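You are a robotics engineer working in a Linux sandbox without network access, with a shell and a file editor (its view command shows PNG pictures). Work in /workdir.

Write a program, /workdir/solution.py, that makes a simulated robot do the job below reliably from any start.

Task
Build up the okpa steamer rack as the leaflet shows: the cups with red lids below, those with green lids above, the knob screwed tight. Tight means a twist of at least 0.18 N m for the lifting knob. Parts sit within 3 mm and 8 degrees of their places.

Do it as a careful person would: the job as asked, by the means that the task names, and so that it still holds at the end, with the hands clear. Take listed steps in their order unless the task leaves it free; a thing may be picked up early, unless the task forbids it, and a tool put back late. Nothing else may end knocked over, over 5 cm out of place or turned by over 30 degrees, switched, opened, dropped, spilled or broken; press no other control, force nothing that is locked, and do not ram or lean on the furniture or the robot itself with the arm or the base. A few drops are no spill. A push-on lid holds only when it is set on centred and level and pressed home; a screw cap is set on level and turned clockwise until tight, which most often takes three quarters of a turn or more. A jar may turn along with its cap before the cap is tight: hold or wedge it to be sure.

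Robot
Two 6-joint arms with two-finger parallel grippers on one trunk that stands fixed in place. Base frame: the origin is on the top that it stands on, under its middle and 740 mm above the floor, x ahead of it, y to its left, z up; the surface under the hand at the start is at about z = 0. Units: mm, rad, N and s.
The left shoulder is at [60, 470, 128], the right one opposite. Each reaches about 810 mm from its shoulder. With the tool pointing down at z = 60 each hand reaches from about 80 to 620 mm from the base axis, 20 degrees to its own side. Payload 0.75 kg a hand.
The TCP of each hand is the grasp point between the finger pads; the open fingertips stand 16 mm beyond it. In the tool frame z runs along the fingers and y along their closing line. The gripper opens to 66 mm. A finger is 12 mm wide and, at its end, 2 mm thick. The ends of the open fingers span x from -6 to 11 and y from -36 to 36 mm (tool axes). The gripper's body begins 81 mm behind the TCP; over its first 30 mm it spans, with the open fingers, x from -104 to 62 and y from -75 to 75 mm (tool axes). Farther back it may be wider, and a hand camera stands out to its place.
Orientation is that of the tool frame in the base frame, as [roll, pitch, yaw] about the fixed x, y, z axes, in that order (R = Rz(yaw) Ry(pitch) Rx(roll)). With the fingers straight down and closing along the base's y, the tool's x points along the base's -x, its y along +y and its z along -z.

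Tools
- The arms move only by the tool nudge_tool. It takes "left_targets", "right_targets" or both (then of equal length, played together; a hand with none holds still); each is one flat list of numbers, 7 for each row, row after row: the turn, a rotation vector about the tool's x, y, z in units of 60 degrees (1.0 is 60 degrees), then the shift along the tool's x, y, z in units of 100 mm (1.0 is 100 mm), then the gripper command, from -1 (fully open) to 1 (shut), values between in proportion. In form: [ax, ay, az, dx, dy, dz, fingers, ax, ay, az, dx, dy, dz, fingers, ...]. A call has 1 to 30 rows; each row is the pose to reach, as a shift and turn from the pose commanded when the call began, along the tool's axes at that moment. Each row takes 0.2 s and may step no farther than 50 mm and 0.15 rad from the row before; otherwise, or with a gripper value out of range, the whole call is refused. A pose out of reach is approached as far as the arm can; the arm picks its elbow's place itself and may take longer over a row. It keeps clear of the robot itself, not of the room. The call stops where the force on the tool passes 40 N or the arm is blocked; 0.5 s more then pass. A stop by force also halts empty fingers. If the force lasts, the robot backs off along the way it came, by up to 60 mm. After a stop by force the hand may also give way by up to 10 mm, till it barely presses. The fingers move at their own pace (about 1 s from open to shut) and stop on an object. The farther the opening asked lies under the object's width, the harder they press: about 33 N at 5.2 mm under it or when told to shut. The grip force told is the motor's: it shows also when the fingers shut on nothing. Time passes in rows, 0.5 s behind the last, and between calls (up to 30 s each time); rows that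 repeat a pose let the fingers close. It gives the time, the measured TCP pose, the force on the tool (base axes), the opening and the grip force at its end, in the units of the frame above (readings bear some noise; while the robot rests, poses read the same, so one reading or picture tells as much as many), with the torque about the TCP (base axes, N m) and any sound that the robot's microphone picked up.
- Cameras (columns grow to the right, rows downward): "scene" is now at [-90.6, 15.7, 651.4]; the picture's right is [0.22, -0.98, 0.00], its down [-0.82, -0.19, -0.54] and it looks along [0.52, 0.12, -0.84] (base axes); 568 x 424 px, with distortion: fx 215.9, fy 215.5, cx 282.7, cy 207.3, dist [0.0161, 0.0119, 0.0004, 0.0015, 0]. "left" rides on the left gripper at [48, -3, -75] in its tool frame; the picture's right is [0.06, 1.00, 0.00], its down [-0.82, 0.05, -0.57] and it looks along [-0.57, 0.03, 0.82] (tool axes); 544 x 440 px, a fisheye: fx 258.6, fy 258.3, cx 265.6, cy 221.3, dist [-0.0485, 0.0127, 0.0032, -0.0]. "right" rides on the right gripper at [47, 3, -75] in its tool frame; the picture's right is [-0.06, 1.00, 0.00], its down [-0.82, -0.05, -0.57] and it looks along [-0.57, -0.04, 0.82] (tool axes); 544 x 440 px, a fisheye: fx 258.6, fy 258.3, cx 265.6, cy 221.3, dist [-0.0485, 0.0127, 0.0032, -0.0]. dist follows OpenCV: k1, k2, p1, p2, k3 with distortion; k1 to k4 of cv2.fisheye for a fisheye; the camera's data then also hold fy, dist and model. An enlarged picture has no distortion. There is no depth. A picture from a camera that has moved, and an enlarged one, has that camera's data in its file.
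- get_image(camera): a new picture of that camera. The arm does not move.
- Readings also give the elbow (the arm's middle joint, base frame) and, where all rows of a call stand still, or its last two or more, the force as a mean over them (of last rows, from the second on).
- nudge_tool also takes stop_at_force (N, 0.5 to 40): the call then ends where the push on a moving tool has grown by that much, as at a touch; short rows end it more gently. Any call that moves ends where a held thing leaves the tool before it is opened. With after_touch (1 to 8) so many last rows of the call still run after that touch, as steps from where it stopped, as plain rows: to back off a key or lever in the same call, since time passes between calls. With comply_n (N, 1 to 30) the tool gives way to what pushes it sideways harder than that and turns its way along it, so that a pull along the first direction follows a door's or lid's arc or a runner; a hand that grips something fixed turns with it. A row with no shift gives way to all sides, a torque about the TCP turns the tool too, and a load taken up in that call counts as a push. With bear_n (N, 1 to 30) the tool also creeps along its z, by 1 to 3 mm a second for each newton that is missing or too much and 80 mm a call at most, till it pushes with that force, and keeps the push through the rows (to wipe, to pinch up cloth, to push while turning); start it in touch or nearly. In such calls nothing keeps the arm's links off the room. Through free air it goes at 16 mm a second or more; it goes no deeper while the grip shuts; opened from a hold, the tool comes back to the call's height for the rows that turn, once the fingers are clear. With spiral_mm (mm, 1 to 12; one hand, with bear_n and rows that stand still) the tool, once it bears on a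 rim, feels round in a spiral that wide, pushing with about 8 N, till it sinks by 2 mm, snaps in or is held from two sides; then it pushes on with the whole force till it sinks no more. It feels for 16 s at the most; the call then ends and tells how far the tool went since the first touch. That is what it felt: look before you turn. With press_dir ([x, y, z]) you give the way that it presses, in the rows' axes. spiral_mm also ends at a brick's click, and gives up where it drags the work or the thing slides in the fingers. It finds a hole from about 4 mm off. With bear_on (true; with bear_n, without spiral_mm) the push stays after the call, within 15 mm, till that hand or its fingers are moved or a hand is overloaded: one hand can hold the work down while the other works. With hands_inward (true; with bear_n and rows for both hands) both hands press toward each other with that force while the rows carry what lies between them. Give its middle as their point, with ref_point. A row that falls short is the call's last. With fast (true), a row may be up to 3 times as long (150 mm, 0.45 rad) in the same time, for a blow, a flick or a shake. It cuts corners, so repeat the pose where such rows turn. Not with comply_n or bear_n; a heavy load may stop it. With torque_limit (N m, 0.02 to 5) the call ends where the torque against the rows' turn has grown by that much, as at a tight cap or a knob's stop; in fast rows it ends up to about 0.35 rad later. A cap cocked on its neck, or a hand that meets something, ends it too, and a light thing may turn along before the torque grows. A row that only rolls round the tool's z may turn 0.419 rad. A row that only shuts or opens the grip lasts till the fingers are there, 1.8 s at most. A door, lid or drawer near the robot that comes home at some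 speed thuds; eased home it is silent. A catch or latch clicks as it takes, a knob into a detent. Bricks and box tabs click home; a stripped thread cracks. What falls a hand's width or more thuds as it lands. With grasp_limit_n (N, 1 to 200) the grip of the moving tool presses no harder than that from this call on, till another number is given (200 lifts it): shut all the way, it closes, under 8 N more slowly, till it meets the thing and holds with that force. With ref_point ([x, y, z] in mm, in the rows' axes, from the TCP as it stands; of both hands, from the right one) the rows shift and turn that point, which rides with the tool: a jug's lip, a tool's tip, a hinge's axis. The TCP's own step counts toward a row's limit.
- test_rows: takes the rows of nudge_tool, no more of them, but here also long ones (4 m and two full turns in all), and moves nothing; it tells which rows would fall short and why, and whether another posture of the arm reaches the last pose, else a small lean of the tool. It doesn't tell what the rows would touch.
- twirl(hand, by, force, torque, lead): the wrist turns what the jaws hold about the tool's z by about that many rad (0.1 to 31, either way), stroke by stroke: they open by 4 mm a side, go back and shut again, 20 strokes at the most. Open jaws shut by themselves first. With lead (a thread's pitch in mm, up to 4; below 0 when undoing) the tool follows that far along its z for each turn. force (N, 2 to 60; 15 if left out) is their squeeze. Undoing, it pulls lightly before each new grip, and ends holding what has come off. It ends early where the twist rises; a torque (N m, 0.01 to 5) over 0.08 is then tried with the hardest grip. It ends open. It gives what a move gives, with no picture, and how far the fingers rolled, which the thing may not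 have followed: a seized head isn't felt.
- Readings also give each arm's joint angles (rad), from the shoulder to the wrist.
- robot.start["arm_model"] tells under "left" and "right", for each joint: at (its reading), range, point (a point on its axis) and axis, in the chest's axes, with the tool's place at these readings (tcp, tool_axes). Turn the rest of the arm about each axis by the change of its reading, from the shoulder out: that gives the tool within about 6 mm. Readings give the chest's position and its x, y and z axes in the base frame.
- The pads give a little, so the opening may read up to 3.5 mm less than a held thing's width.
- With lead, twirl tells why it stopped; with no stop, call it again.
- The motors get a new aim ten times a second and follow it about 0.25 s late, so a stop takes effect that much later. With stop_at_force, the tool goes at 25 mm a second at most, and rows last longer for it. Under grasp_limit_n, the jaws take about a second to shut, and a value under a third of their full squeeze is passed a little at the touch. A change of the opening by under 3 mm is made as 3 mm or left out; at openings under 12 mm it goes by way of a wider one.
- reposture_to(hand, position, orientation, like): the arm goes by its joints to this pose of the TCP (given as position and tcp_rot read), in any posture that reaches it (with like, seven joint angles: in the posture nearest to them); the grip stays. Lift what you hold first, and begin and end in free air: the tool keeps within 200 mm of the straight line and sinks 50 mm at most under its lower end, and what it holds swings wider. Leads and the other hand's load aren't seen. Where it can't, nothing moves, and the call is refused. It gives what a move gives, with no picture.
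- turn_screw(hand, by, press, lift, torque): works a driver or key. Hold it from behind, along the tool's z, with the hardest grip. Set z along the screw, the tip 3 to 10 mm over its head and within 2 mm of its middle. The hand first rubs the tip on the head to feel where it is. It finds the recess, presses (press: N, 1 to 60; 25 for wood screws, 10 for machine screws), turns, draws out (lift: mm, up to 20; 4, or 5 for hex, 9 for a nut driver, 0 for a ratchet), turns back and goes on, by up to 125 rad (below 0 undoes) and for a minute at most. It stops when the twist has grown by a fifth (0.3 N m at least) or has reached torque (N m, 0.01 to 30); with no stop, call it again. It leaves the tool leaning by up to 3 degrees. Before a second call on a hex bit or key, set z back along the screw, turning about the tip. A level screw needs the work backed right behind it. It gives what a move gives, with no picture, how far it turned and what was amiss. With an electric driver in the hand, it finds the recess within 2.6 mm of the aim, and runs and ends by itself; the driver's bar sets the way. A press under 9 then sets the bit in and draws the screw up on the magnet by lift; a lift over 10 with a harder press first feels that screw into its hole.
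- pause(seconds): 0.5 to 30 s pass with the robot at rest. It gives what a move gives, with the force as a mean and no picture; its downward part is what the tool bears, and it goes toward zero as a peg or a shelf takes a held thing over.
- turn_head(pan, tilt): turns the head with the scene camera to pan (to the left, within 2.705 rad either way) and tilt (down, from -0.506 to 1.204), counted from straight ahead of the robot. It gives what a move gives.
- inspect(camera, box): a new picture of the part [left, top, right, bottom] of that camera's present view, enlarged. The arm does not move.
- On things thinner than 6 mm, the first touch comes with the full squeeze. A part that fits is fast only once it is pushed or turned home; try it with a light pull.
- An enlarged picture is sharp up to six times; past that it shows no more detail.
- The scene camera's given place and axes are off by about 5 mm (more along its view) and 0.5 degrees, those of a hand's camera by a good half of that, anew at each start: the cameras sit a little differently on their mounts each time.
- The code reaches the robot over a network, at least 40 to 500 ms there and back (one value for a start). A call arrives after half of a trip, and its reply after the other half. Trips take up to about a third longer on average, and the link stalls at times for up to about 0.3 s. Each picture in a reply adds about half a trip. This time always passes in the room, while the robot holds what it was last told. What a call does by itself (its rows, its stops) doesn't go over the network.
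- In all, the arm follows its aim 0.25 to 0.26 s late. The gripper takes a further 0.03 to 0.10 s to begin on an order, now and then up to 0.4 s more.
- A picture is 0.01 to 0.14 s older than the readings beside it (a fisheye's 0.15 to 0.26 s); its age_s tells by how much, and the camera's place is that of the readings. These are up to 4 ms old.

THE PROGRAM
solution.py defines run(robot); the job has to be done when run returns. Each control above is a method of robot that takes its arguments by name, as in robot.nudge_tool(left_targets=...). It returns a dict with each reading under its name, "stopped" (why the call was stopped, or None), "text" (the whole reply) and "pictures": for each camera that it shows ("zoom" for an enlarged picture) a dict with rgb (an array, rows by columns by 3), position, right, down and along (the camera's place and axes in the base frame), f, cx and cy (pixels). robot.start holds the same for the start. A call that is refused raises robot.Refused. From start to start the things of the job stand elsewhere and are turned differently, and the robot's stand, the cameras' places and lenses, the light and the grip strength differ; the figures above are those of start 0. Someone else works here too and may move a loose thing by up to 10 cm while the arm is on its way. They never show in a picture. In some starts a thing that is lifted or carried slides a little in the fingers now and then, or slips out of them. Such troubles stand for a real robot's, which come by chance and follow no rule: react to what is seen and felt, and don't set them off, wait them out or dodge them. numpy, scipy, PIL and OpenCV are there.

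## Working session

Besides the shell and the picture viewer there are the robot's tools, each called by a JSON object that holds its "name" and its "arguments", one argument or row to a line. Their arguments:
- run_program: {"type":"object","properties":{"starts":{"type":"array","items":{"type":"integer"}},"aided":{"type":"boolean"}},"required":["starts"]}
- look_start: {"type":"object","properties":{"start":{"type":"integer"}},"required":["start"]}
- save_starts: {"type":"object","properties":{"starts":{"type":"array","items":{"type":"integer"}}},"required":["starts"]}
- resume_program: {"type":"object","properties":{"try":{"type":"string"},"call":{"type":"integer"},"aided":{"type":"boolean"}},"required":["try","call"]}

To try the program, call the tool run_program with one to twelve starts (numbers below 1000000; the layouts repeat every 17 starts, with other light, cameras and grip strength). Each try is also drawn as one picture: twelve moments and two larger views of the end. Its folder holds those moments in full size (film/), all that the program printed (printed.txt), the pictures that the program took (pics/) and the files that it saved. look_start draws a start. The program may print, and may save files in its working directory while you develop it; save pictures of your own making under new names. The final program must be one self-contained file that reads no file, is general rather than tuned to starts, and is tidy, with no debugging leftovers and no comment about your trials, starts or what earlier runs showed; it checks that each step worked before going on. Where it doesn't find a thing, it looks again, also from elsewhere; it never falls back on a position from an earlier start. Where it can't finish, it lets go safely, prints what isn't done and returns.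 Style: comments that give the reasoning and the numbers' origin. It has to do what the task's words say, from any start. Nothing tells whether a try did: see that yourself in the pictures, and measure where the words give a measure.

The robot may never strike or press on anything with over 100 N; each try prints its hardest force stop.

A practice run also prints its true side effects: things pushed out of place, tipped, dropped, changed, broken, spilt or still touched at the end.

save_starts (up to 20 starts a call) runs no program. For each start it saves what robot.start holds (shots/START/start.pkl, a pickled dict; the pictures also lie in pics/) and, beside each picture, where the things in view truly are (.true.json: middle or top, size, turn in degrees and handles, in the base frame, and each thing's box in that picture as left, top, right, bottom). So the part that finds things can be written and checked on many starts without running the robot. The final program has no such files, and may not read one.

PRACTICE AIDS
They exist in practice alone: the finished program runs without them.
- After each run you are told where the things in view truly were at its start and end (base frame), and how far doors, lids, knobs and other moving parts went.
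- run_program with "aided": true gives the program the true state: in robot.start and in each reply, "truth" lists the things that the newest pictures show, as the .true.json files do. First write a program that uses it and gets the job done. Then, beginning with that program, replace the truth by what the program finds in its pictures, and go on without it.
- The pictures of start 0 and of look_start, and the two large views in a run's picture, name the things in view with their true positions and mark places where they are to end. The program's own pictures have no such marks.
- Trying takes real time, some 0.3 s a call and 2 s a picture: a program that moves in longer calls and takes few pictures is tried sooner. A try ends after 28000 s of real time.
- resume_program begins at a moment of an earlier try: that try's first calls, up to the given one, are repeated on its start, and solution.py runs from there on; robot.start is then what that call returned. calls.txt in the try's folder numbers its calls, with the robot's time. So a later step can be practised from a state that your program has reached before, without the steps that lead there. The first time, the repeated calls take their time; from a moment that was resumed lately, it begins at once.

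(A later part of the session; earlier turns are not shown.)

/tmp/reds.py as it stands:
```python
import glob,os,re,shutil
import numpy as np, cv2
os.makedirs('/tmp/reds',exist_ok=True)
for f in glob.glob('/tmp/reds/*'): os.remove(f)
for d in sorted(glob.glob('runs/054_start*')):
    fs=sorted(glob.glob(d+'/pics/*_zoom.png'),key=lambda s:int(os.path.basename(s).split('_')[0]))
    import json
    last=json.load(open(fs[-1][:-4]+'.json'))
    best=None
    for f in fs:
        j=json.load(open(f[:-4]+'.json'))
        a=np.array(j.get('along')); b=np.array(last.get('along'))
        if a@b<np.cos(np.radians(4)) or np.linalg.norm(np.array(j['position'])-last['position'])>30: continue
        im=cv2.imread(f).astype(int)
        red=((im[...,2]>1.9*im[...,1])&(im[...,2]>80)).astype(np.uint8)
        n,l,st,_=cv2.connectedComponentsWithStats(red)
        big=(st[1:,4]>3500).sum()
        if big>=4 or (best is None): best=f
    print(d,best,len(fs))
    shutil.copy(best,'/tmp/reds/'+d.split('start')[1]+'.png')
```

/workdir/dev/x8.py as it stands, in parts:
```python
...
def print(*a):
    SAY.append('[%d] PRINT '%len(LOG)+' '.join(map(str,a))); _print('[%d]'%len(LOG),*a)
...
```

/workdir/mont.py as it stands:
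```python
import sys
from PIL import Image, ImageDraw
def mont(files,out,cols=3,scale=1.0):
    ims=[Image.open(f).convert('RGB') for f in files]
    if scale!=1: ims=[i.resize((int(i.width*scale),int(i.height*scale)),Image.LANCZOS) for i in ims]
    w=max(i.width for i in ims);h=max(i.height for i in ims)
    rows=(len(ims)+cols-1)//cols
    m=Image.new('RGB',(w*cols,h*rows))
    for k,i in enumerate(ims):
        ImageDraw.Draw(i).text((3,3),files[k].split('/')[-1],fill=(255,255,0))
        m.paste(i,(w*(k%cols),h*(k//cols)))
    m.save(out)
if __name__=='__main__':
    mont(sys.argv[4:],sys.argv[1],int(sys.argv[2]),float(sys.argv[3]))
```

{"name": "run_program", "arguments": {
  "starts": [275,244,245,246,247,248,249,250,251,252,253,254]
}}

```text
start 275: the program ran to its end; ended at 971 s after 624 calls; force stops 0; side effects: none; picture: runs/056_start275/film.png
truly, at the start (base frame, mm): steamer stand middle [311.0, 136.0, 80.0], turned 25.0 degrees; steamer tier middle [418.0, 490.0, 24.0], turned -90.0 degrees; red okpa cup middle [211.0, 587.0, 35.0], turned 1.0 degrees; red okpa cup middle [259.0, -102.0, 35.0], turned -155.0 degrees; red okpa cup middle [101.0, 317.0, 26.0], turned -3.0 degrees; red okpa cup middle [489.0, 88.0, 26.0], turned 173.0 degrees; steamer tier middle [443.0, -281.0, 24.0], turned 174.0 degrees; green okpa cup middle [132.0, -242.0, 26.0], turned 129.0 degrees; green okpa cup middle [213.0, 450.0, 35.0], turned 58.0 degrees; green okpa cup middle [103.0, -23.0, 26.0], turned 113.0 degrees; green okpa cup middle [373.0, 270.0, 25.0], turned -179.0 degrees; spacer sleeve middle [426.0, 279.0, 13.0], turned 0.0 degrees; lifting knob middle [393.0, -60.0, 23.0], turned 149.0 degrees; right cup board middle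 [360.0, -150.0, 5.0], turned -90.0 degrees; steamer leaflet middle [639.0, 170.0, 133.0], turned -89.0 degrees; left cup board middle [360.0, 450.0, 5.0], turned -90.0 degrees
truly, at the end (base frame, mm): steamer stand middle [313.0, 135.0, 80.0], turned 24.0 degrees; steamer tier middle [313.0, 135.0, 60.0], turned -156.0 degrees; red okpa cup middle [257.0, 157.0, 44.0], turned -113.0 degrees; red okpa cup middle [368.0, 115.0, 44.0], turned 155.0 degrees; red okpa cup middle [292.0, 81.0, 44.0], turned -176.0 degrees; steamer tier middle [314.0, 135.0, 130.0], turned -66.0 degrees; green okpa cup middle [368.0, 114.0, 114.0], turned 87.0 degrees; green okpa cup middle [258.0, 156.0, 114.0], turned 7.0 degrees; green okpa cup middle [292.0, 80.0, 114.0], turned 133.0 degrees; green okpa cup middle [334.0, 190.0, 114.0], turned -162.0 degrees; lifting knob middle [313.0, 135.0, 159.0], turned 171.0 degrees; left cup board middle [360.0, 450.0, 5.0], turned -90.0 degrees; yellow t-shirt middle [300.0, 744.0, 35.0], its own corners (two of the hem, then the upper outer ends) [[295.0, 663.0, 2.0], [277.0, 739.0, 1.0], [398.0, 760.0, 1.0], [227.0, 683.0, 3.0]], the middle of its top edge [353.0, 836.0, 2.0], 17% lying open; right cup board middle [360.0, -150.0, 5.0], turned -90.0 degrees
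Looking again: the left arm stopped short: stopped in row 5 (left hand): the held thing left the tool; the commanded pose is now the measured one.
The rack is built and its knob is tight.

start 244: the program ran to its end; ended at 835 s after 562 calls; force stops 0; side effects: none; picture: runs/056_start244/film.png
truly, at the start (base frame, mm): steamer stand middle [268.0, 22.0, 80.0], turned 4.0 degrees; steamer tier middle [462.0, 390.0, 24.0], turned 92.0 degrees; red okpa cup middle [249.0, 438.0, 35.0], turned -176.0 degrees; red okpa cup middle [238.0, -265.0, 35.0], turned 130.0 degrees; red okpa cup middle [205.0, 220.0, 35.0], turned -25.0 degrees; red okpa cup middle [352.0, -146.0, 35.0], turned 21.0 degrees; steamer tier middle [469.0, -350.0, 24.0], turned 126.0 degrees; green okpa cup middle [238.0, -353.0, 35.0], turned 90.0 degrees; green okpa cup middle [85.0, 284.0, 26.0], turned 80.0 degrees; green okpa cup middle [92.0, -111.0, 26.0], turned -44.0 degrees; green okpa cup middle [322.0, 240.0, 35.0], turned -146.0 degrees; spacer sleeve middle [469.0, 148.0, 20.0], turned -48.0 degrees; lifting knob middle [481.0, -14.0, 14.0], turned 110.0 degrees; right cup board middle [360.0, -250.0, 5.0], turned -90.0 degrees; steamer leaflet middle [643.0, 51.0, 133.0], turned -89.0 degrees; left cup board middle [350.0, 345.0, 5.0], turned -86.0 degrees
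truly, at the end (base frame, mm): steamer stand middle [270.0, 21.0, 80.0], turned 4.0 degrees; steamer tier middle [270.0, 21.0, 60.0], turned 4.0 degrees; red okpa cup middle [315.0, -18.0, 44.0], turned 92.0 degrees; red okpa cup middle [226.0, 60.0, 44.0], turned -31.0 degrees; red okpa cup middle [232.0, -24.0, 44.0], turned 48.0 degrees; steamer tier middle [270.0, 21.0, 130.0], turned -176.0 degrees; green okpa cup middle [315.0, -19.0, 114.0], turned 76.0 degrees; green okpa cup middle [308.0, 64.0, 114.0], turned 49.0 degrees; green okpa cup middle [231.0, -24.0, 114.0], turned -61.0 degrees; green okpa cup middle [226.0, 58.0, 114.0], turned -169.0 degrees; lifting knob middle [270.0, 21.0, 159.0], turned 98.0 degrees; yellow t-shirt middle [300.0, 644.0, 35.0], its own corners (two of the hem, then the upper outer ends) [[295.0, 563.0, 2.0], [277.0, 639.0, 1.0], [398.0, 660.0, 1.0], [227.0, 583.0, 3.0]], the middle of its top edge [353.0, 736.0, 2.0], 17% lying open; left cup board middle [350.0, 345.0, 5.0], turned -86.0 degrees; right cup board middle [360.0, -250.0, 5.0], turned -90.0 degrees
The rack is built and its knob is tight.

start 245: the program ran to its end; ended at 815 s after 616 calls; force stops 0; side effects: none; picture: runs/056_start245/film.png
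truly, at the start (base frame, mm): steamer stand middle [346.0, -25.0, 80.0], turned 157.0 degrees; steamer tier middle [454.0, 297.0, 24.0], turned 2.0 degrees; red okpa cup middle [23.0, 119.0, 26.0], turned 49.0 degrees; red okpa cup middle [260.0, -372.0, 35.0], turned 11.0 degrees; red okpa cup middle [235.0, 216.0, 35.0], turned -68.0 degrees; red okpa cup middle [323.0, -168.0, 25.0], turned 171.0 degrees; steamer tier middle [496.0, -401.0, 24.0], turned -101.0 degrees; green okpa cup middle [267.0, -460.0, 35.0], turned 58.0 degrees; green okpa cup middle [79.0, 288.0, 26.0], turned 94.0 degrees; green okpa cup middle [136.0, -237.0, 26.0], turned 48.0 degrees; green okpa cup middle [324.0, 147.0, 35.0], turned -150.0 degrees; spacer sleeve middle [498.0, 72.0, 20.0], turned -76.0 degrees; lifting knob middle [409.0, -225.0, 23.0], turned -126.0 degrees; yellow t-shirt middle [300.0, 544.0, 35.0], its own corners (two of the hem, then the upper outer ends) [[295.0, 463.0, 2.0], [277.0, 539.0, 1.0], [398.0, 560.0, 1.0], [227.0, 483.0, 3.0]], the middle of its top edge [353.0, 636.0, 2.0], 17% lying open; right cup board middle [360.0, -350.0, 5.0], turned -90.0 degrees; left cup board middle [360.0, 250.0, 5.0], turned -90.0 degrees
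truly, at the end (base frame, mm): steamer stand middle [346.0, -25.0, 80.0], turned 157.0 degrees; steamer tier middle [346.0, -26.0, 130.0], turned -23.0 degrees; red okpa cup middle [400.0, -2.0, 44.0], turned 124.0 degrees; red okpa cup middle [290.0, -48.0, 44.0], turned 85.0 degrees; red okpa cup middle [323.0, 30.0, 44.0], turned -71.0 degrees; red okpa cup middle [367.0, -81.0, 44.0], turned 174.0 degrees; steamer tier middle [346.0, -25.0, 60.0], turned -23.0 degrees; green okpa cup middle [368.0, -80.0, 114.0], turned 53.0 degrees; green okpa cup middle [400.0, -4.0, 114.0], turned -180.0 degrees; green okpa cup middle [291.0, -48.0, 114.0], turned 99.0 degrees; green okpa cup middle [324.0, 30.0, 114.0], turned -167.0 degrees; lifting knob middle [346.0, -25.0, 159.0], turned -129.0 degrees; yellow t-shirt middle [300.0, 544.0, 35.0], its own corners (two of the hem, then the upper outer ends) [[295.0, 463.0, 2.0], [277.0, 539.0, 1.0], [398.0, 560.0, 1.0], [227.0, 483.0, 3.0]], the middle of its top edge [353.0, 636.0, 2.0], 17% lying open; right cup board middle [360.0, -350.0, 5.0], turned -90.0 degrees; left cup board middle [360.0, 250.0, 5.0], turned -90.0 degrees
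Looking again: the right arm stopped short: stopped in row 6 (right hand): the held thing left the tool; the commanded pose is now the measured one.
The rack is built and its knob is tight.

start 246: the program ran to its end; ended at 995 s after 617 calls; force stops 0; side effects: none; picture: runs/056_start246/film.png
truly, at the start (base frame, mm): steamer stand middle [333.0, 128.0, 80.0], turned 104.0 degrees; steamer tier middle [499.0, 429.0, 24.0], turned 7.0 degrees; red okpa cup middle [241.0, 535.0, 35.0], turned -50.0 degrees; red okpa cup middle [238.0, -215.0, 35.0], turned 130.0 degrees; red okpa cup middle [91.0, 258.0, 26.0], turned 162.0 degrees; red okpa cup middle [479.0, -117.0, 35.0], turned 55.0 degrees; steamer tier middle [412.0, -316.0, 24.0], turned -4.0 degrees; green okpa cup middle [238.0, -303.0, 35.0], turned 90.0 degrees; green okpa cup middle [225.0, 431.0, 35.0], turned 162.0 degrees; green okpa cup middle [163.0, -71.0, 25.0], turned 95.0 degrees; green okpa cup middle [495.0, 54.0, 26.0], turned -85.0 degrees; spacer sleeve middle [484.0, 188.0, 20.0], turned -42.0 degrees; lifting knob middle [477.0, -20.0, 14.0], turned 160.0 degrees; right cup board middle [360.0, -200.0, 5.0], turned -90.0 degrees; steamer leaflet middle [640.0, 100.0, 133.0], turned -90.0 degrees; left cup board middle [336.0, 405.0, 5.0], turned -91.0 degrees
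truly, at the end (base frame, mm): steamer stand middle [334.0, 127.0, 80.0], turned 103.0 degrees; steamer tier middle [334.0, 128.0, 60.0], turned -77.0 degrees; red okpa cup middle [383.0, 96.0, 44.0], turned 41.0 degrees; red okpa cup middle [283.0, 159.0, 44.0], turned 162.0 degrees; red okpa cup middle [302.0, 77.0, 44.0], turned 89.0 degrees; steamer tier middle [334.0, 127.0, 130.0], turned 104.0 degrees; green okpa cup middle [303.0, 78.0, 114.0], turned 164.0 degrees; green okpa cup middle [364.0, 178.0, 114.0], turned 132.0 degrees; green okpa cup middle [383.0, 97.0, 114.0], turned 40.0 degrees; green okpa cup middle [283.0, 159.0, 114.0], turned -162.0 degrees; lifting knob middle [334.0, 127.0, 159.0], turned 129.0 degrees; left cup board middle [336.0, 405.0, 5.0], turned -91.0 degrees; yellow t-shirt middle [300.0, 694.0, 35.0], its own corners (two of the hem, then the upper outer ends) [[295.0, 613.0, 2.0], [277.0, 689.0, 1.0], [398.0, 711.0, 1.0], [227.0, 633.0, 3.0]], the middle of its top edge [352.0, 786.0, 2.0], 17% lying open; right cup board middle [360.0, -200.0, 5.0], turned -90.0 degrees
The rack is built and its knob is tight.

start 247: the program ran to its end; ended at 947 s after 592 calls; force stops 0; side effects: none; picture: runs/056_start247/film.png
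truly, at the start (base frame, mm): steamer stand middle [269.0, 69.0, 80.0], turned 27.0 degrees; steamer tier middle [504.0, 416.0, 24.0], turned 2.0 degrees; red okpa cup middle [273.0, 478.0, 35.0], turned 149.0 degrees; red okpa cup middle [231.0, -259.0, 35.0], turned 129.0 degrees; red okpa cup middle [170.0, 246.0, 26.0], turned 46.0 degrees; red okpa cup middle [348.0, -65.0, 25.0], turned 179.0 degrees; steamer tier middle [419.0, -391.0, 24.0], turned 95.0 degrees; green okpa cup middle [230.0, -347.0, 35.0], turned 89.0 degrees; green okpa cup middle [81.0, 299.0, 26.0], turned -96.0 degrees; green okpa cup middle [233.0, -135.0, 35.0], turned 164.0 degrees; green okpa cup middle [329.0, 248.0, 35.0], turned -149.0 degrees; spacer sleeve middle [466.0, -19.0, 20.0], turned 60.0 degrees; lifting knob middle [498.0, -116.0, 23.0], turned 149.0 degrees; right cup board middle [353.0, -245.0, 5.0], turned -91.0 degrees; left cup board middle [363.0, 352.0, 5.0], turned -89.0 degrees; yellow t-shirt middle [300.0, 644.0, 35.0], its own corners (two of the hem, then the upper outer ends) [[295.0, 563.0, 2.0], [277.0, 639.0, 1.0], [398.0, 661.0, 1.0], [227.0, 583.0, 3.0]], the middle of its top edge [352.0, 736.0, 2.0], 17% lying open
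truly, at the end (base frame, mm): steamer stand middle [269.0, 70.0, 80.0], turned 26.0 degrees; steamer tier middle [269.0, 70.0, 130.0], turned -64.0 degrees; red okpa cup middle [326.0, 52.0, 44.0], turned 103.0 degrees; red okpa cup middle [251.0, 14.0, 44.0], turned 180.0 degrees; red okpa cup middle [215.0, 89.0, 44.0], turned 130.0 degrees; steamer tier middle [269.0, 70.0, 60.0], turned -154.0 degrees; green okpa cup middle [325.0, 51.0, 114.0], turned 70.0 degrees; green okpa cup middle [214.0, 90.0, 114.0], turned -87.0 degrees; green okpa cup middle [250.0, 14.0, 114.0], turned -153.0 degrees; green okpa cup middle [288.0, 126.0, 114.0], turned -173.0 degrees; lifting knob middle [269.0, 70.0, 159.0], turned 160.0 degrees; left cup board middle [363.0, 352.0, 5.0], turned -89.0 degrees; yellow t-shirt middle [300.0, 644.0, 35.0], its own corners (two of the hem, then the upper outer ends) [[295.0, 563.0, 2.0], [277.0, 639.0, 1.0], [398.0, 661.0, 1.0], [227.0, 583.0, 3.0]], the middle of its top edge [352.0, 736.0, 2.0], 17% lying open; right cup board middle [353.0, -245.0, 5.0], turned -91.0 degrees
The rack is built and its knob is tight.

start 248: the program ran to its end; ended at 1122 s after 674 calls; force stops 0; side effects: none; picture: runs/056_start248/film.png
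truly, at the start (base frame, mm): steamer stand middle [274.0, -39.0, 80.0], turned 4.0 degrees; steamer tier middle [444.0, 298.0, 24.0], turned -180.0 degrees; red okpa cup middle [276.0, 244.0, 35.0], turned -113.0 degrees; red okpa cup middle [240.0, -367.0, 35.0], turned -142.0 degrees; red okpa cup middle [33.0, 331.0, 26.0], turned 79.0 degrees; red okpa cup middle [356.0, -228.0, 35.0], turned 2.0 degrees; steamer tier middle [445.0, -404.0, 24.0], turned -12.0 degrees; green okpa cup middle [252.0, -459.0, 35.0], turned -115.0 degrees; green okpa cup middle [75.0, 167.0, 26.0], turned 152.0 degrees; green okpa cup middle [211.0, -223.0, 35.0], turned -95.0 degrees; green okpa cup middle [365.0, 134.0, 35.0], turned -30.0 degrees; spacer sleeve middle [489.0, 77.0, 20.0], turned 175.0 degrees; lifting knob middle [489.0, 4.0, 14.0], turned -97.0 degrees; yellow t-shirt middle [300.0, 544.0, 35.0], its own corners (two of the hem, then the upper outer ends) [[295.0, 463.0, 2.0], [277.0, 539.0, 1.0], [398.0, 560.0, 1.0], [227.0, 483.0, 3.0]], the middle of its top edge [353.0, 636.0, 2.0], 17% lying open; right cup board middle [347.0, -340.0, 5.0], turned -90.0 degrees; left cup board middle [365.0, 256.0, 5.0], turned -89.0 degrees
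truly, at the end (base frame, mm): steamer stand middle [275.0, -35.0, 80.0], turned 2.0 degrees; steamer tier middle [275.0, -35.0, 60.0], turned 91.0 degrees; red okpa cup middle [234.0, 6.0, 44.0], turned -138.0 degrees; red okpa cup middle [318.0, -77.0, 44.0], turned -122.0 degrees; red okpa cup middle [234.0, -77.0, 44.0], turned 38.0 degrees; steamer tier middle [275.0, -35.0, 130.0], turned 91.0 degrees; green okpa cup middle [317.0, -77.0, 114.0], turned -17.0 degrees; green okpa cup middle [316.0, 9.0, 114.0], turned -148.0 degrees; green okpa cup middle [235.0, -76.0, 114.0], turned -94.0 degrees; green okpa cup middle [232.0, 6.0, 114.0], turned -61.0 degrees; lifting knob middle [275.0, -35.0, 159.0], turned -156.0 degrees; yellow t-shirt middle [300.0, 544.0, 35.0], its own corners (two of the hem, then the upper outer ends) [[295.0, 463.0, 2.0], [277.0, 539.0, 1.0], [398.0, 560.0, 1.0], [227.0, 483.0, 3.0]], the middle of its top edge [353.0, 636.0, 2.0], 17% lying open; right cup board middle [347.0, -340.0, 5.0], turned -90.0 degrees; left cup board middle [365.0, 256.0, 5.0], turned -89.0 degrees
Looking again: the red cup is no longer where it was.
The rack is built and its knob is tight.

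start 249: the program ran to its end; ended at 802 s after 560 calls; force stops 0; side effects: none; picture: runs/056_start249/film.png
truly, at the start (base frame, mm): steamer stand middle [290.0, 144.0, 80.0], turned -64.0 degrees; steamer tier middle [418.0, 490.0, 24.0], turned -90.0 degrees; red okpa cup middle [260.0, 553.0, 35.0], turned -15.0 degrees; red okpa cup middle [238.0, -165.0, 35.0], turned 130.0 degrees; red okpa cup middle [207.0, 445.0, 35.0], turned 96.0 degrees; red okpa cup middle [336.0, -55.0, 35.0], turned -119.0 degrees; steamer tier middle [425.0, -267.0, 24.0], turned 103.0 degrees; green okpa cup middle [107.0, -245.0, 26.0], turned 24.0 degrees; green okpa cup middle [135.0, 338.0, 26.0], turned 176.0 degrees; green okpa cup middle [112.0, -34.0, 26.0], turned -1.0 degrees; green okpa cup middle [412.0, 333.0, 35.0], turned 83.0 degrees; spacer sleeve middle [484.0, 73.0, 20.0], turned 156.0 degrees; lifting knob middle [506.0, -28.0, 23.0], turned -68.0 degrees; right cup board middle [360.0, -150.0, 5.0], turned -90.0 degrees; steamer leaflet middle [649.0, 124.0, 133.0], turned -90.0 degrees; left cup board middle [360.0, 450.0, 5.0], turned -90.0 degrees
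truly, at the end (base frame, mm): steamer stand middle [288.0, 146.0, 80.0], turned -65.0 degrees; steamer tier middle [288.0, 146.0, 60.0], turned -155.0 degrees; red okpa cup middle [233.0, 166.0, 44.0], turned -101.0 degrees; red okpa cup middle [344.0, 126.0, 44.0], turned 98.0 degrees; red okpa cup middle [268.0, 89.0, 44.0], turned -83.0 degrees; steamer tier middle [288.0, 146.0, 130.0], turned -154.0 degrees; green okpa cup middle [344.0, 128.0, 114.0], turned -34.0 degrees; green okpa cup middle [270.0, 91.0, 114.0], turned 168.0 degrees; green okpa cup middle [233.0, 166.0, 114.0], turned 18.0 degrees; green okpa cup middle [307.0, 201.0, 114.0], turned 56.0 degrees; lifting knob middle [288.0, 146.0, 159.0], turned -40.0 degrees; left cup board middle [360.0, 450.0, 5.0], turned -90.0 degrees; yellow t-shirt middle [300.0, 744.0, 35.0], its own corners (two of the hem, then the upper outer ends) [[295.0, 663.0, 2.0], [277.0, 739.0, 1.0], [398.0, 761.0, 1.0], [227.0, 683.0, 3.0]], the middle of its top edge [352.0, 836.0, 2.0], 17% lying open; right cup board middle [360.0, -150.0, 5.0], turned -90.0 degrees
The rack is built and its knob is tight.

start 250: the program ran to its end; ended at 793 s after 588 calls; force stops 0; side effects: none; picture: runs/056_start250/film.png
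truly, at the start (base frame, mm): steamer stand middle [271.0, 97.0, 80.0], turned 176.0 degrees; steamer tier middle [396.0, 396.0, 24.0], turned 93.0 degrees; red okpa cup middle [204.0, 465.0, 35.0], turned 103.0 degrees; red okpa cup middle [20.0, -296.0, 26.0], turned 34.0 degrees; red okpa cup middle [66.0, 237.0, 26.0], turned 124.0 degrees; red okpa cup middle [444.0, -90.0, 25.0], turned -176.0 degrees; steamer tier middle [485.0, -333.0, 24.0], turned 95.0 degrees; green okpa cup middle [261.0, -362.0, 35.0], turned 149.0 degrees; green okpa cup middle [238.0, 379.0, 35.0], turned 130.0 degrees; green okpa cup middle [258.0, -261.0, 35.0], turned -175.0 degrees; green okpa cup middle [482.0, -22.0, 26.0], turned -22.0 degrees; spacer sleeve middle [325.0, 266.0, 29.0], turned 6.0 degrees; lifting knob middle [499.0, 116.0, 14.0], turned 27.0 degrees; right cup board middle [355.0, -281.0, 5.0], turned -91.0 degrees; steamer leaflet middle [647.0, 47.0, 133.0], turned -89.0 degrees; left cup board middle [360.0, 365.0, 5.0], turned -90.0 degrees
truly, at the end (base frame, mm): steamer stand middle [272.0, 95.0, 80.0], turned 175.0 degrees; steamer tier middle [272.0, 95.0, 130.0], turned 85.0 degrees; red okpa cup middle [311.0, 49.0, 44.0], turned -122.0 degrees; red okpa cup middle [228.0, 58.0, 44.0], turned 157.0 degrees; red okpa cup middle [234.0, 140.0, 44.0], turned 92.0 degrees; steamer tier middle [272.0, 95.0, 60.0], turned 175.0 degrees; green okpa cup middle [309.0, 50.0, 114.0], turned 141.0 degrees; green okpa cup middle [234.0, 140.0, 114.0], turned 103.0 degrees; green okpa cup middle [316.0, 133.0, 114.0], turned -120.0 degrees; green okpa cup middle [228.0, 57.0, 114.0], turned 7.0 degrees; lifting knob middle [272.0, 95.0, 159.0], turned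 -18.0 degrees; left cup board middle [360.0, 365.0, 5.0], turned -90.0 degrees; yellow t-shirt middle [300.0, 644.0, 35.0], its own corners (two of the hem, then the upper outer ends) [[295.0, 563.0, 2.0], [277.0, 639.0, 1.0], [398.0, 661.0, 1.0], [227.0, 583.0, 3.0]], the middle of its top edge [352.0, 736.0, 2.0], 17% lying open; right cup board middle [355.0, -281.0, 5.0], turned -91.0 degrees
The rack is built and its knob is tight.

start 251: the program ran to its end; ended at 1199 s after 751 calls; force stops 0; side effects: none; picture: runs/056_start251/film.png
truly, at the start (base frame, mm): steamer stand middle [328.0, 171.0, 80.0], turned 166.0 degrees; steamer tier middle [418.0, 490.0, 24.0], turned -90.0 degrees; red okpa cup middle [152.0, 603.0, 25.0], turned 16.0 degrees; red okpa cup middle [238.0, -165.0, 35.0], turned 130.0 degrees; red okpa cup middle [275.0, 341.0, 35.0], turned -50.0 degrees; red okpa cup middle [334.0, 45.0, 25.0], turned -165.0 degrees; steamer tier middle [443.0, -248.0, 24.0], turned -59.0 degrees; green okpa cup middle [151.0, -266.0, 26.0], turned -146.0 degrees; green okpa cup middle [144.0, 312.0, 26.0], turned -174.0 degrees; green okpa cup middle [154.0, -16.0, 25.0], turned -117.0 degrees; green okpa cup middle [380.0, 328.0, 35.0], turned 93.0 degrees; spacer sleeve middle [490.0, 205.0, 20.0], turned -113.0 degrees; lifting knob middle [464.0, -53.0, 23.0], turned -39.0 degrees; right cup board middle [360.0, -150.0, 5.0], turned -90.0 degrees; steamer leaflet middle [640.0, 245.0, 133.0], turned -89.0 degrees; left cup board middle [360.0, 450.0, 5.0], turned -90.0 degrees
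truly, at the end (base frame, mm): steamer stand middle [332.0, 176.0, 80.0], turned 163.0 degrees; steamer tier middle [332.0, 176.0, 60.0], turned -106.0 degrees; red okpa cup middle [360.0, 124.0, 44.0], turned -10.0 degrees; red okpa cup middle [280.0, 147.0, 44.0], turned -161.0 degrees; red okpa cup middle [304.0, 227.0, 44.0], turned -63.0 degrees; steamer tier middle [332.0, 175.0, 130.0], turned 74.0 degrees; green okpa cup middle [281.0, 146.0, 114.0], turned 83.0 degrees; green okpa cup middle [303.0, 227.0, 114.0], turned -155.0 degrees; green okpa cup middle [362.0, 124.0, 114.0], turned -49.0 degrees; green okpa cup middle [384.0, 205.0, 114.0], turned 59.0 degrees; lifting knob middle [332.0, 176.0, 159.0], turned -52.0 degrees; left cup board middle [360.0, 450.0, 5.0], turned -90.0 degrees; yellow t-shirt middle [300.0, 744.0, 35.0], its own corners (two of the hem, then the upper outer ends) [[295.0, 663.0, 2.0], [277.0, 739.0, 1.0], [398.0, 761.0, 1.0], [227.0, 683.0, 3.0]], the middle of its top edge [352.0, 836.0, 2.0], 17% lying open; steamer leaflet middle [640.0, 245.0, 133.0], turned -89.0 degrees; right cup board middle [360.0, -150.0, 5.0], turned -90.0 degrees
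Looking again: the left arm stopped short: stopped in row 7 (left hand): the held thing left the tool; the commanded pose is now the measured one.
Looking again: the left arm stopped short: stopped in row 6 (left hand): the held thing left the tool; the commanded pose is now the measured one.
The rack is built and its knob is tight.

start 252: the program ran to its end; ended at 944 s after 574 calls; force stops 0; side effects: none; picture: runs/056_start252/film.png
truly, at the start (base frame, mm): steamer stand middle [278.0, -52.0, 80.0], turned 86.0 degrees; steamer tier middle [479.0, 303.0, 24.0], turned -93.0 degrees; red okpa cup middle [51.0, 294.0, 26.0], turned -108.0 degrees; red okpa cup middle [273.0, -316.0, 35.0], turned -119.0 degrees; red okpa cup middle [130.0, 148.0, 26.0], turned 23.0 degrees; red okpa cup middle [469.0, -228.0, 35.0], turned -173.0 degrees; steamer tier middle [494.0, -395.0, 24.0], turned 88.0 degrees; green okpa cup middle [233.0, -442.0, 35.0], turned 88.0 degrees; green okpa cup middle [274.0, 382.0, 35.0], turned -11.0 degrees; green okpa cup middle [126.0, -212.0, 26.0], turned -110.0 degrees; green okpa cup middle [366.0, 112.0, 35.0], turned 40.0 degrees; spacer sleeve middle [460.0, 75.0, 13.0], turned -2.0 degrees; lifting knob middle [466.0, -57.0, 14.0], turned 9.0 degrees; right cup board middle [358.0, -343.0, 5.0], turned -92.0 degrees; left cup board middle [360.0, 250.0, 5.0], turned -90.0 degrees; steamer leaflet middle [640.0, -50.0, 133.0], turned -90.0 degrees
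truly, at the end (base frame, mm): steamer stand middle [279.0, -52.0, 80.0], turned 86.0 degrees; steamer tier middle [279.0, -52.0, 60.0], turned 176.0 degrees; red okpa cup middle [324.0, -14.0, 44.0], turned -3.0 degrees; red okpa cup middle [234.0, -91.0, 44.0], turned -81.0 degrees; red okpa cup middle [241.0, -6.0, 44.0], turned 32.0 degrees; red okpa cup middle [317.0, -98.0, 44.0], turned -143.0 degrees; steamer tier middle [279.0, -52.0, 130.0], turned 176.0 degrees; green okpa cup middle [317.0, -98.0, 114.0], turned 131.0 degrees; green okpa cup middle [323.0, -13.0, 114.0], turned 21.0 degrees; green okpa cup middle [235.0, -91.0, 114.0], turned -98.0 degrees; green okpa cup middle [241.0, -7.0, 114.0], turned 22.0 degrees; lifting knob middle [279.0, -52.0, 159.0], turned 9.0 degrees; yellow t-shirt middle [300.0, 544.0, 35.0], its own corners (two of the hem, then the upper outer ends) [[295.0, 463.0, 2.0], [277.0, 539.0, 1.0], [398.0, 560.0, 1.0], [227.0, 483.0, 3.0]], the middle of its top edge [353.0, 636.0, 2.0], 17% lying open; right cup board middle [358.0, -343.0, 5.0], turned -92.0 degrees; left cup board middle [360.0, 250.0, 5.0], turned -90.0 degrees
The rack is built and its knob is tight.

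start 253: the program ran to its end; ended at 877 s after 639 calls; force stops 0; side effects: none; picture: runs/056_start253/film.png
truly, at the start (base frame, mm): steamer stand middle [307.0, 40.0, 80.0], turned 86.0 degrees; steamer tier middle [448.0, 381.0, 24.0], turned 175.0 degrees; red okpa cup middle [101.0, 221.0, 26.0], turned 45.0 degrees; red okpa cup middle [238.0, -245.0, 35.0], turned 128.0 degrees; red okpa cup middle [268.0, 343.0, 35.0], turned -140.0 degrees; red okpa cup middle [475.0, 61.0, 26.0], turned -18.0 degrees; steamer tier middle [485.0, -301.0, 24.0], turned -65.0 degrees; green okpa cup middle [264.0, -350.0, 35.0], turned 124.0 degrees; green okpa cup middle [158.0, 351.0, 26.0], turned -103.0 degrees; green okpa cup middle [242.0, -157.0, 35.0], turned 168.0 degrees; green okpa cup middle [404.0, 163.0, 25.0], turned 180.0 degrees; spacer sleeve middle [472.0, 138.0, 20.0], turned 141.0 degrees; lifting knob middle [488.0, -38.0, 14.0], turned -126.0 degrees; right cup board middle [361.0, -235.0, 5.0], turned -92.0 degrees; steamer leaflet middle [640.0, 50.0, 133.0], turned -90.0 degrees; left cup board middle [360.0, 350.0, 5.0], turned -90.0 degrees
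truly, at the end (base frame, mm): steamer stand middle [308.0, 40.0, 80.0], turned 86.0 degrees; steamer tier middle [308.0, 40.0, 130.0], turned 86.0 degrees; red okpa cup middle [269.0, 84.0, 44.0], turned 71.0 degrees; red okpa cup middle [347.0, -5.0, 44.0], turned 106.0 degrees; red okpa cup middle [264.0, 2.0, 44.0], turned -162.0 degrees; steamer tier middle [308.0, 40.0, 60.0], turned -4.0 degrees; green okpa cup middle [347.0, -6.0, 114.0], turned 83.0 degrees; green okpa cup middle [269.0, 85.0, 114.0], turned -109.0 degrees; green okpa cup middle [264.0, 1.0, 114.0], turned 170.0 degrees; green okpa cup middle [352.0, 79.0, 114.0], turned -155.0 degrees; lifting knob middle [308.0, 40.0, 159.0], turned -137.0 degrees; left cup board middle [360.0, 350.0, 5.0], turned -90.0 degrees; yellow t-shirt middle [300.0, 644.0, 35.0], its own corners (two of the hem, then the upper outer ends) [[295.0, 563.0, 2.0], [277.0, 639.0, 1.0], [398.0, 660.0, 1.0], [227.0, 583.0, 3.0]], the middle of its top edge [353.0, 736.0, 2.0], 17% lying open; right cup board middle [361.0, -235.0, 5.0], turned -92.0 degrees
Looking again: the left arm stopped short: stopped in row 5 (left hand): the held thing left the tool; the commanded pose is now the measured one.
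The rack is built and its knob is tight.

start 254: the program ran to its end; ended at 868 s after 662 calls; force stops 0; side effects: none; picture: runs/056_start254/film.png
truly, at the start (base frame, mm): steamer stand middle [325.0, 7.0, 80.0], turned -91.0 degrees; steamer tier middle [424.0, 384.0, 24.0], turned -89.0 degrees; red okpa cup middle [53.0, 252.0, 26.0], turned -119.0 degrees; red okpa cup middle [241.0, -267.0, 35.0], turned 131.0 degrees; red okpa cup middle [139.0, 303.0, 26.0], turned -3.0 degrees; red okpa cup middle [478.0, 33.0, 26.0], turned 95.0 degrees; steamer tier middle [445.0, -346.0, 24.0], turned 161.0 degrees; green okpa cup middle [206.0, -361.0, 35.0], turned -124.0 degrees; green okpa cup middle [236.0, 214.0, 35.0], turned 153.0 degrees; green okpa cup middle [114.0, -113.0, 26.0], turned -82.0 degrees; green okpa cup middle [398.0, 183.0, 30.0], turned -105.0 degrees; spacer sleeve middle [370.0, 258.0, 29.0], turned 133.0 degrees; lifting knob middle [494.0, -44.0, 14.0], turned -124.0 degrees; left cup board middle [366.0, 344.0, 5.0], turned -89.0 degrees; yellow t-shirt middle [300.0, 644.0, 35.0], its own corners (two of the hem, then the upper outer ends) [[295.0, 563.0, 2.0], [277.0, 639.0, 1.0], [398.0, 661.0, 1.0], [227.0, 583.0, 3.0]], the middle of its top edge [352.0, 736.0, 2.0], 17% lying open; right cup board middle [363.0, -251.0, 5.0], turned -89.0 degrees
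truly, at the end (base frame, mm): steamer stand middle [326.0, 6.0, 80.0], turned -95.0 degrees; steamer tier middle [327.0, 6.0, 130.0], turned 175.0 degrees; red okpa cup middle [371.0, 44.0, 44.0], turned -34.0 degrees; red okpa cup middle [281.0, -33.0, 44.0], turned -176.0 degrees; red okpa cup middle [363.0, -39.0, 44.0], turned -50.0 degrees; red okpa cup middle [288.0, 50.0, 44.0], turned 93.0 degrees; steamer tier middle [326.0, 6.0, 60.0], turned 175.0 degrees; green okpa cup middle [365.0, -39.0, 114.0], turned -161.0 degrees; green okpa cup middle [289.0, 51.0, 114.0], turned 139.0 degrees; green okpa cup middle [281.0, -32.0, 114.0], turned -112.0 degrees; green okpa cup middle [372.0, 45.0, 114.0], turned -109.0 degrees; lifting knob middle [326.0, 6.0, 159.0], turned -122.0 degrees; yellow t-shirt middle [300.0, 644.0, 35.0], its own corners (two of the hem, then the upper outer ends) [[295.0, 563.0, 2.0], [277.0, 639.0, 1.0], [398.0, 661.0, 1.0], [227.0, 583.0, 3.0]], the middle of its top edge [352.0, 736.0, 2.0], 17% lying open; left cup board middle [366.0, 344.0, 5.0], turned -89.0 degrees; right cup board middle [363.0, -251.0, 5.0], turned -89.0 degrees
Looking again: the red cup is no longer where it was.
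Looking again: the knob, the rack or the grip gave way before the twist was reached.
The rack is built and its knob is tight.
```

```bash
cd /workdir; rm -rf /tmp/ends; mkdir /tmp/ends; for d in runs/056_start*; do cp $(ls $d/pics/*_zoom.png|sort -V|tail -1) /tmp/ends/${d##*start}.png; done; python3 mont.py /tmp/m.png 4 0.8 /tmp/ends/*.png; sed -i 's/054/056/g' /tmp/reds.py; python3 /tmp/reds.py >/dev/null; python3 mont.py /tmp/m2.png 4 0.8 /tmp/reds/*.png; md5sum solution.py runs/056_start254/solution.py
```

```text
12f9de5ce14acdd7a090a74a24d03b28  solution.py
12f9de5ce14acdd7a090a74a24d03b28  runs/056_start254/solution.py
```

View /tmp/m.png

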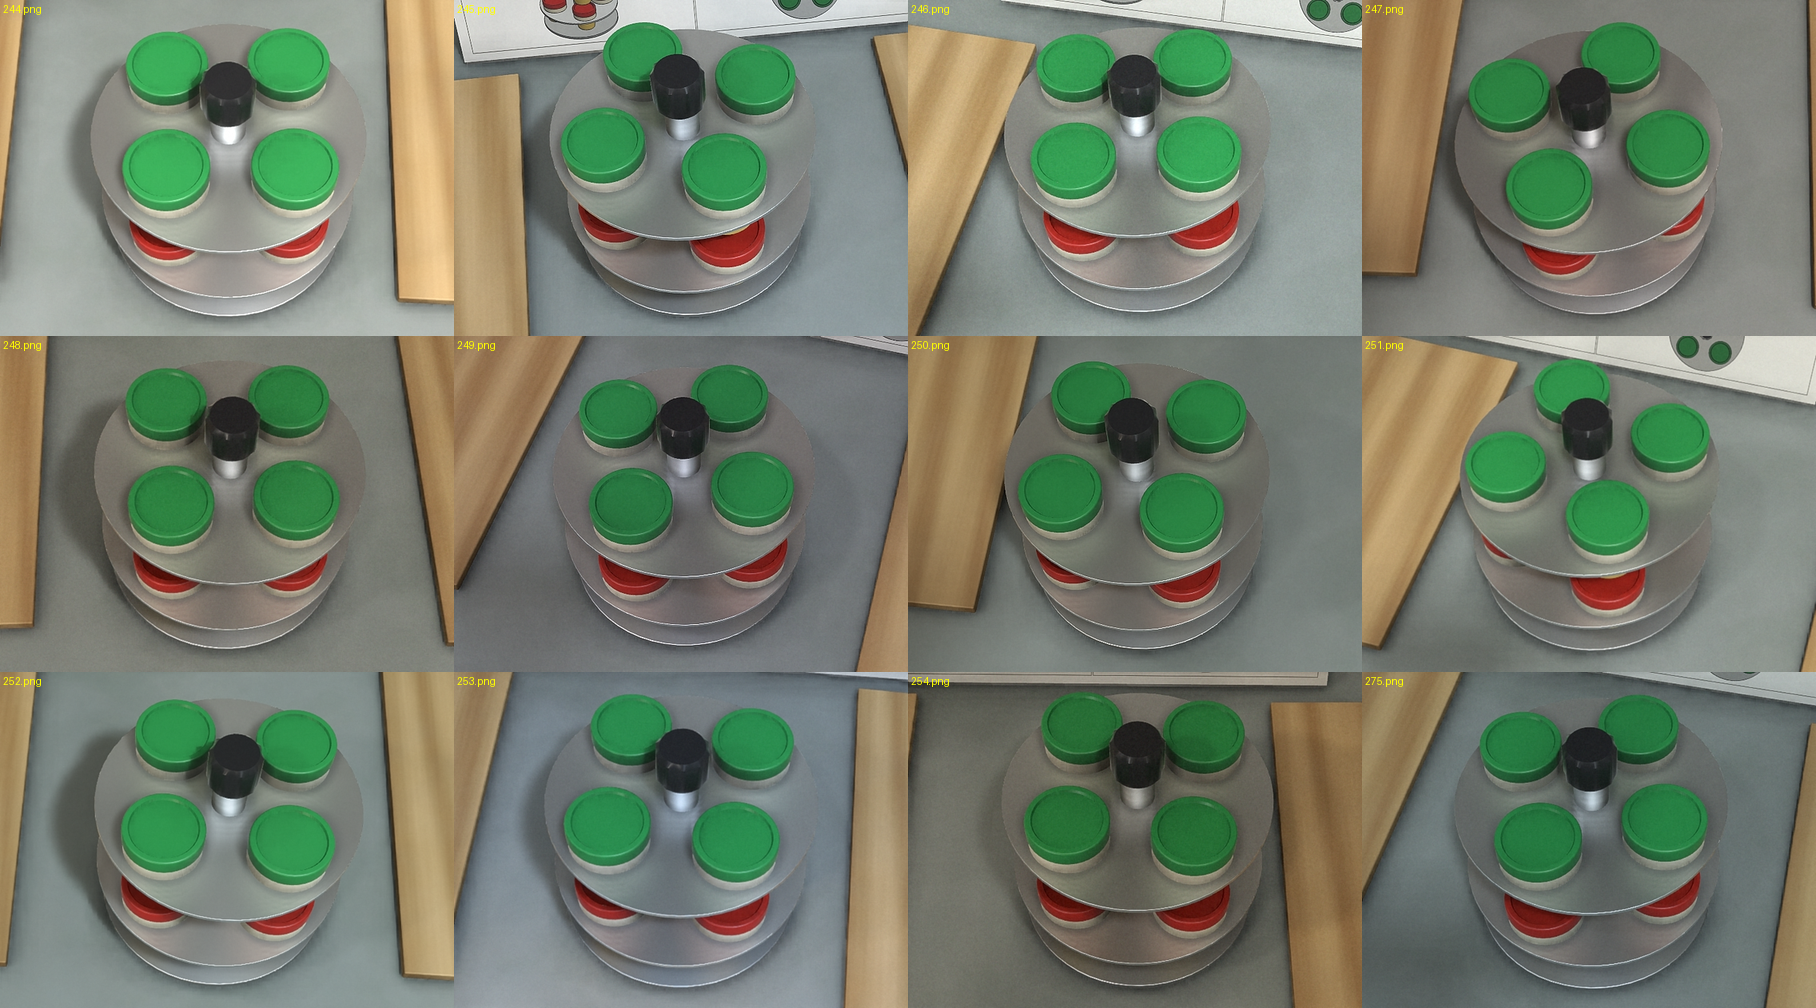

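View /tmp/m2.png

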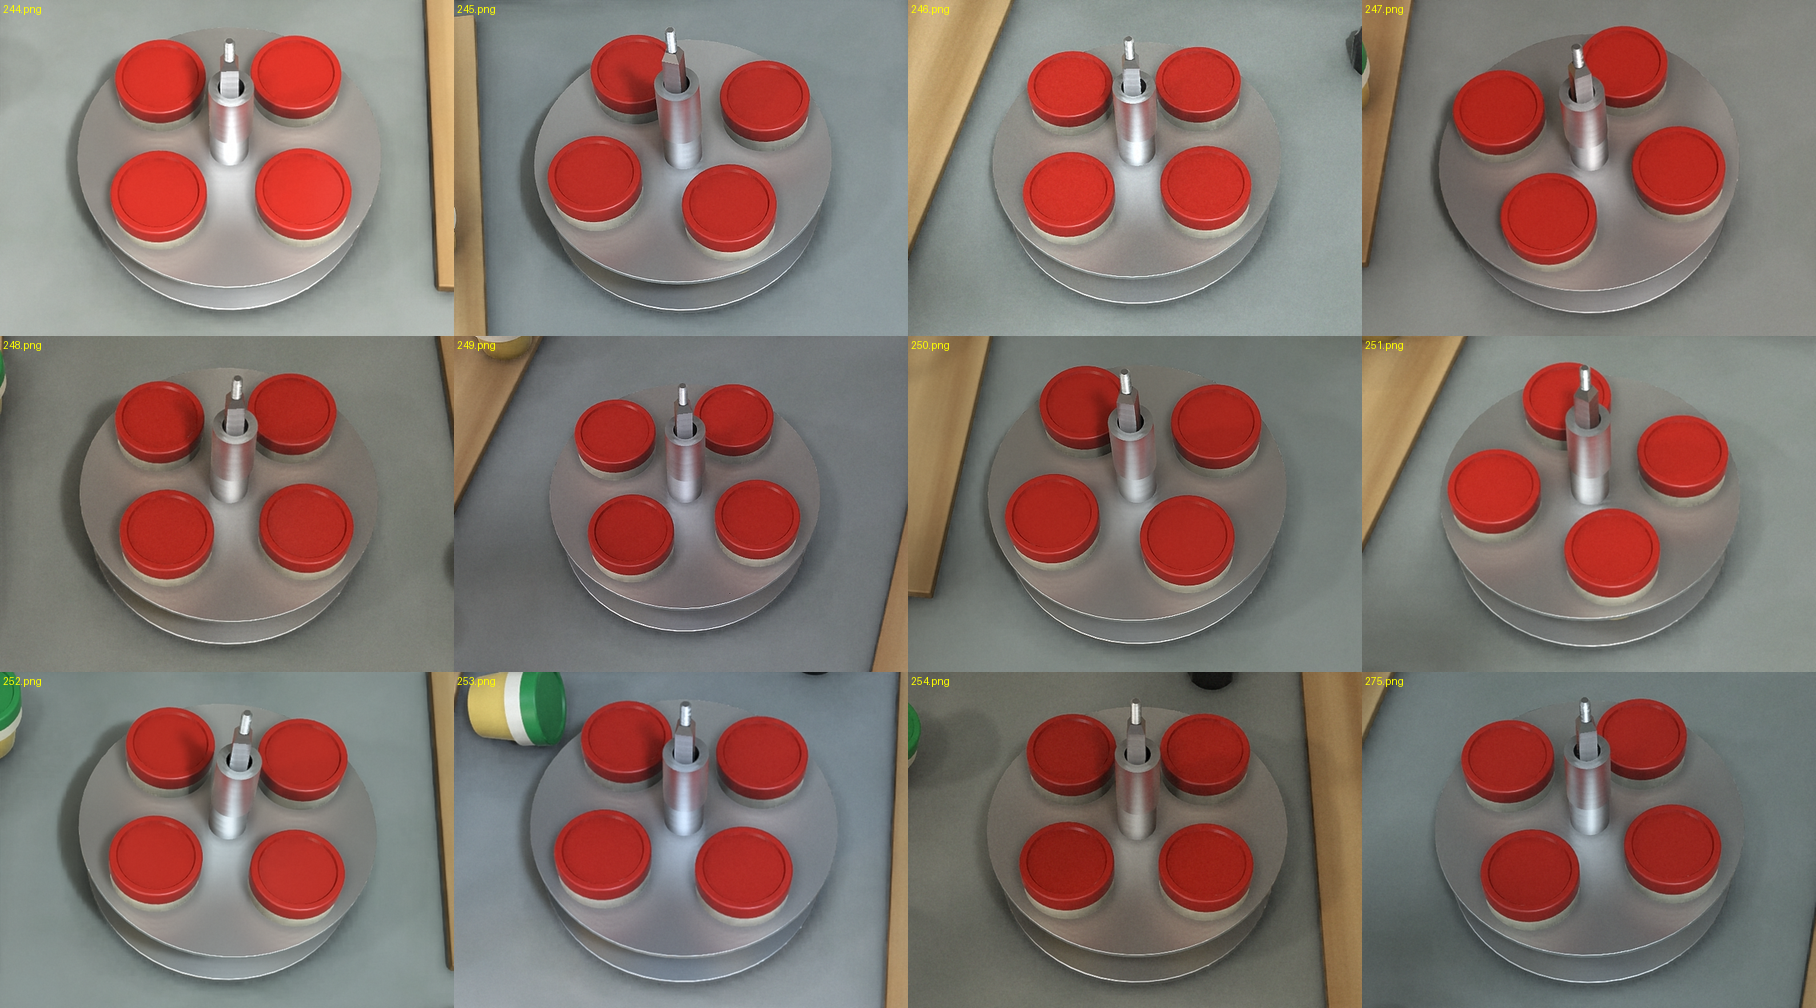

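```bash
cd /workdir; md5sum solution.py /tmp/sol_clean_056.py; python3 -c "import ast;ast.parse(open('solution.py').read());print('parses')"; wc -l solution.py; grep -nE "open\(|truth|pickle|imwrite|\.save\(|np\.load|imread" solution.py | head -20; echo ---; grep -niE "\btrial|\bstart [0-9]|earlier run|debug" solution.py | head
```

```text
12f9de5ce14acdd7a090a74a24d03b28  solution.py
12f9de5ce14acdd7a090a74a24d03b28  /tmp/sol_clean_056.py
parses
1882 solution.py
---
```

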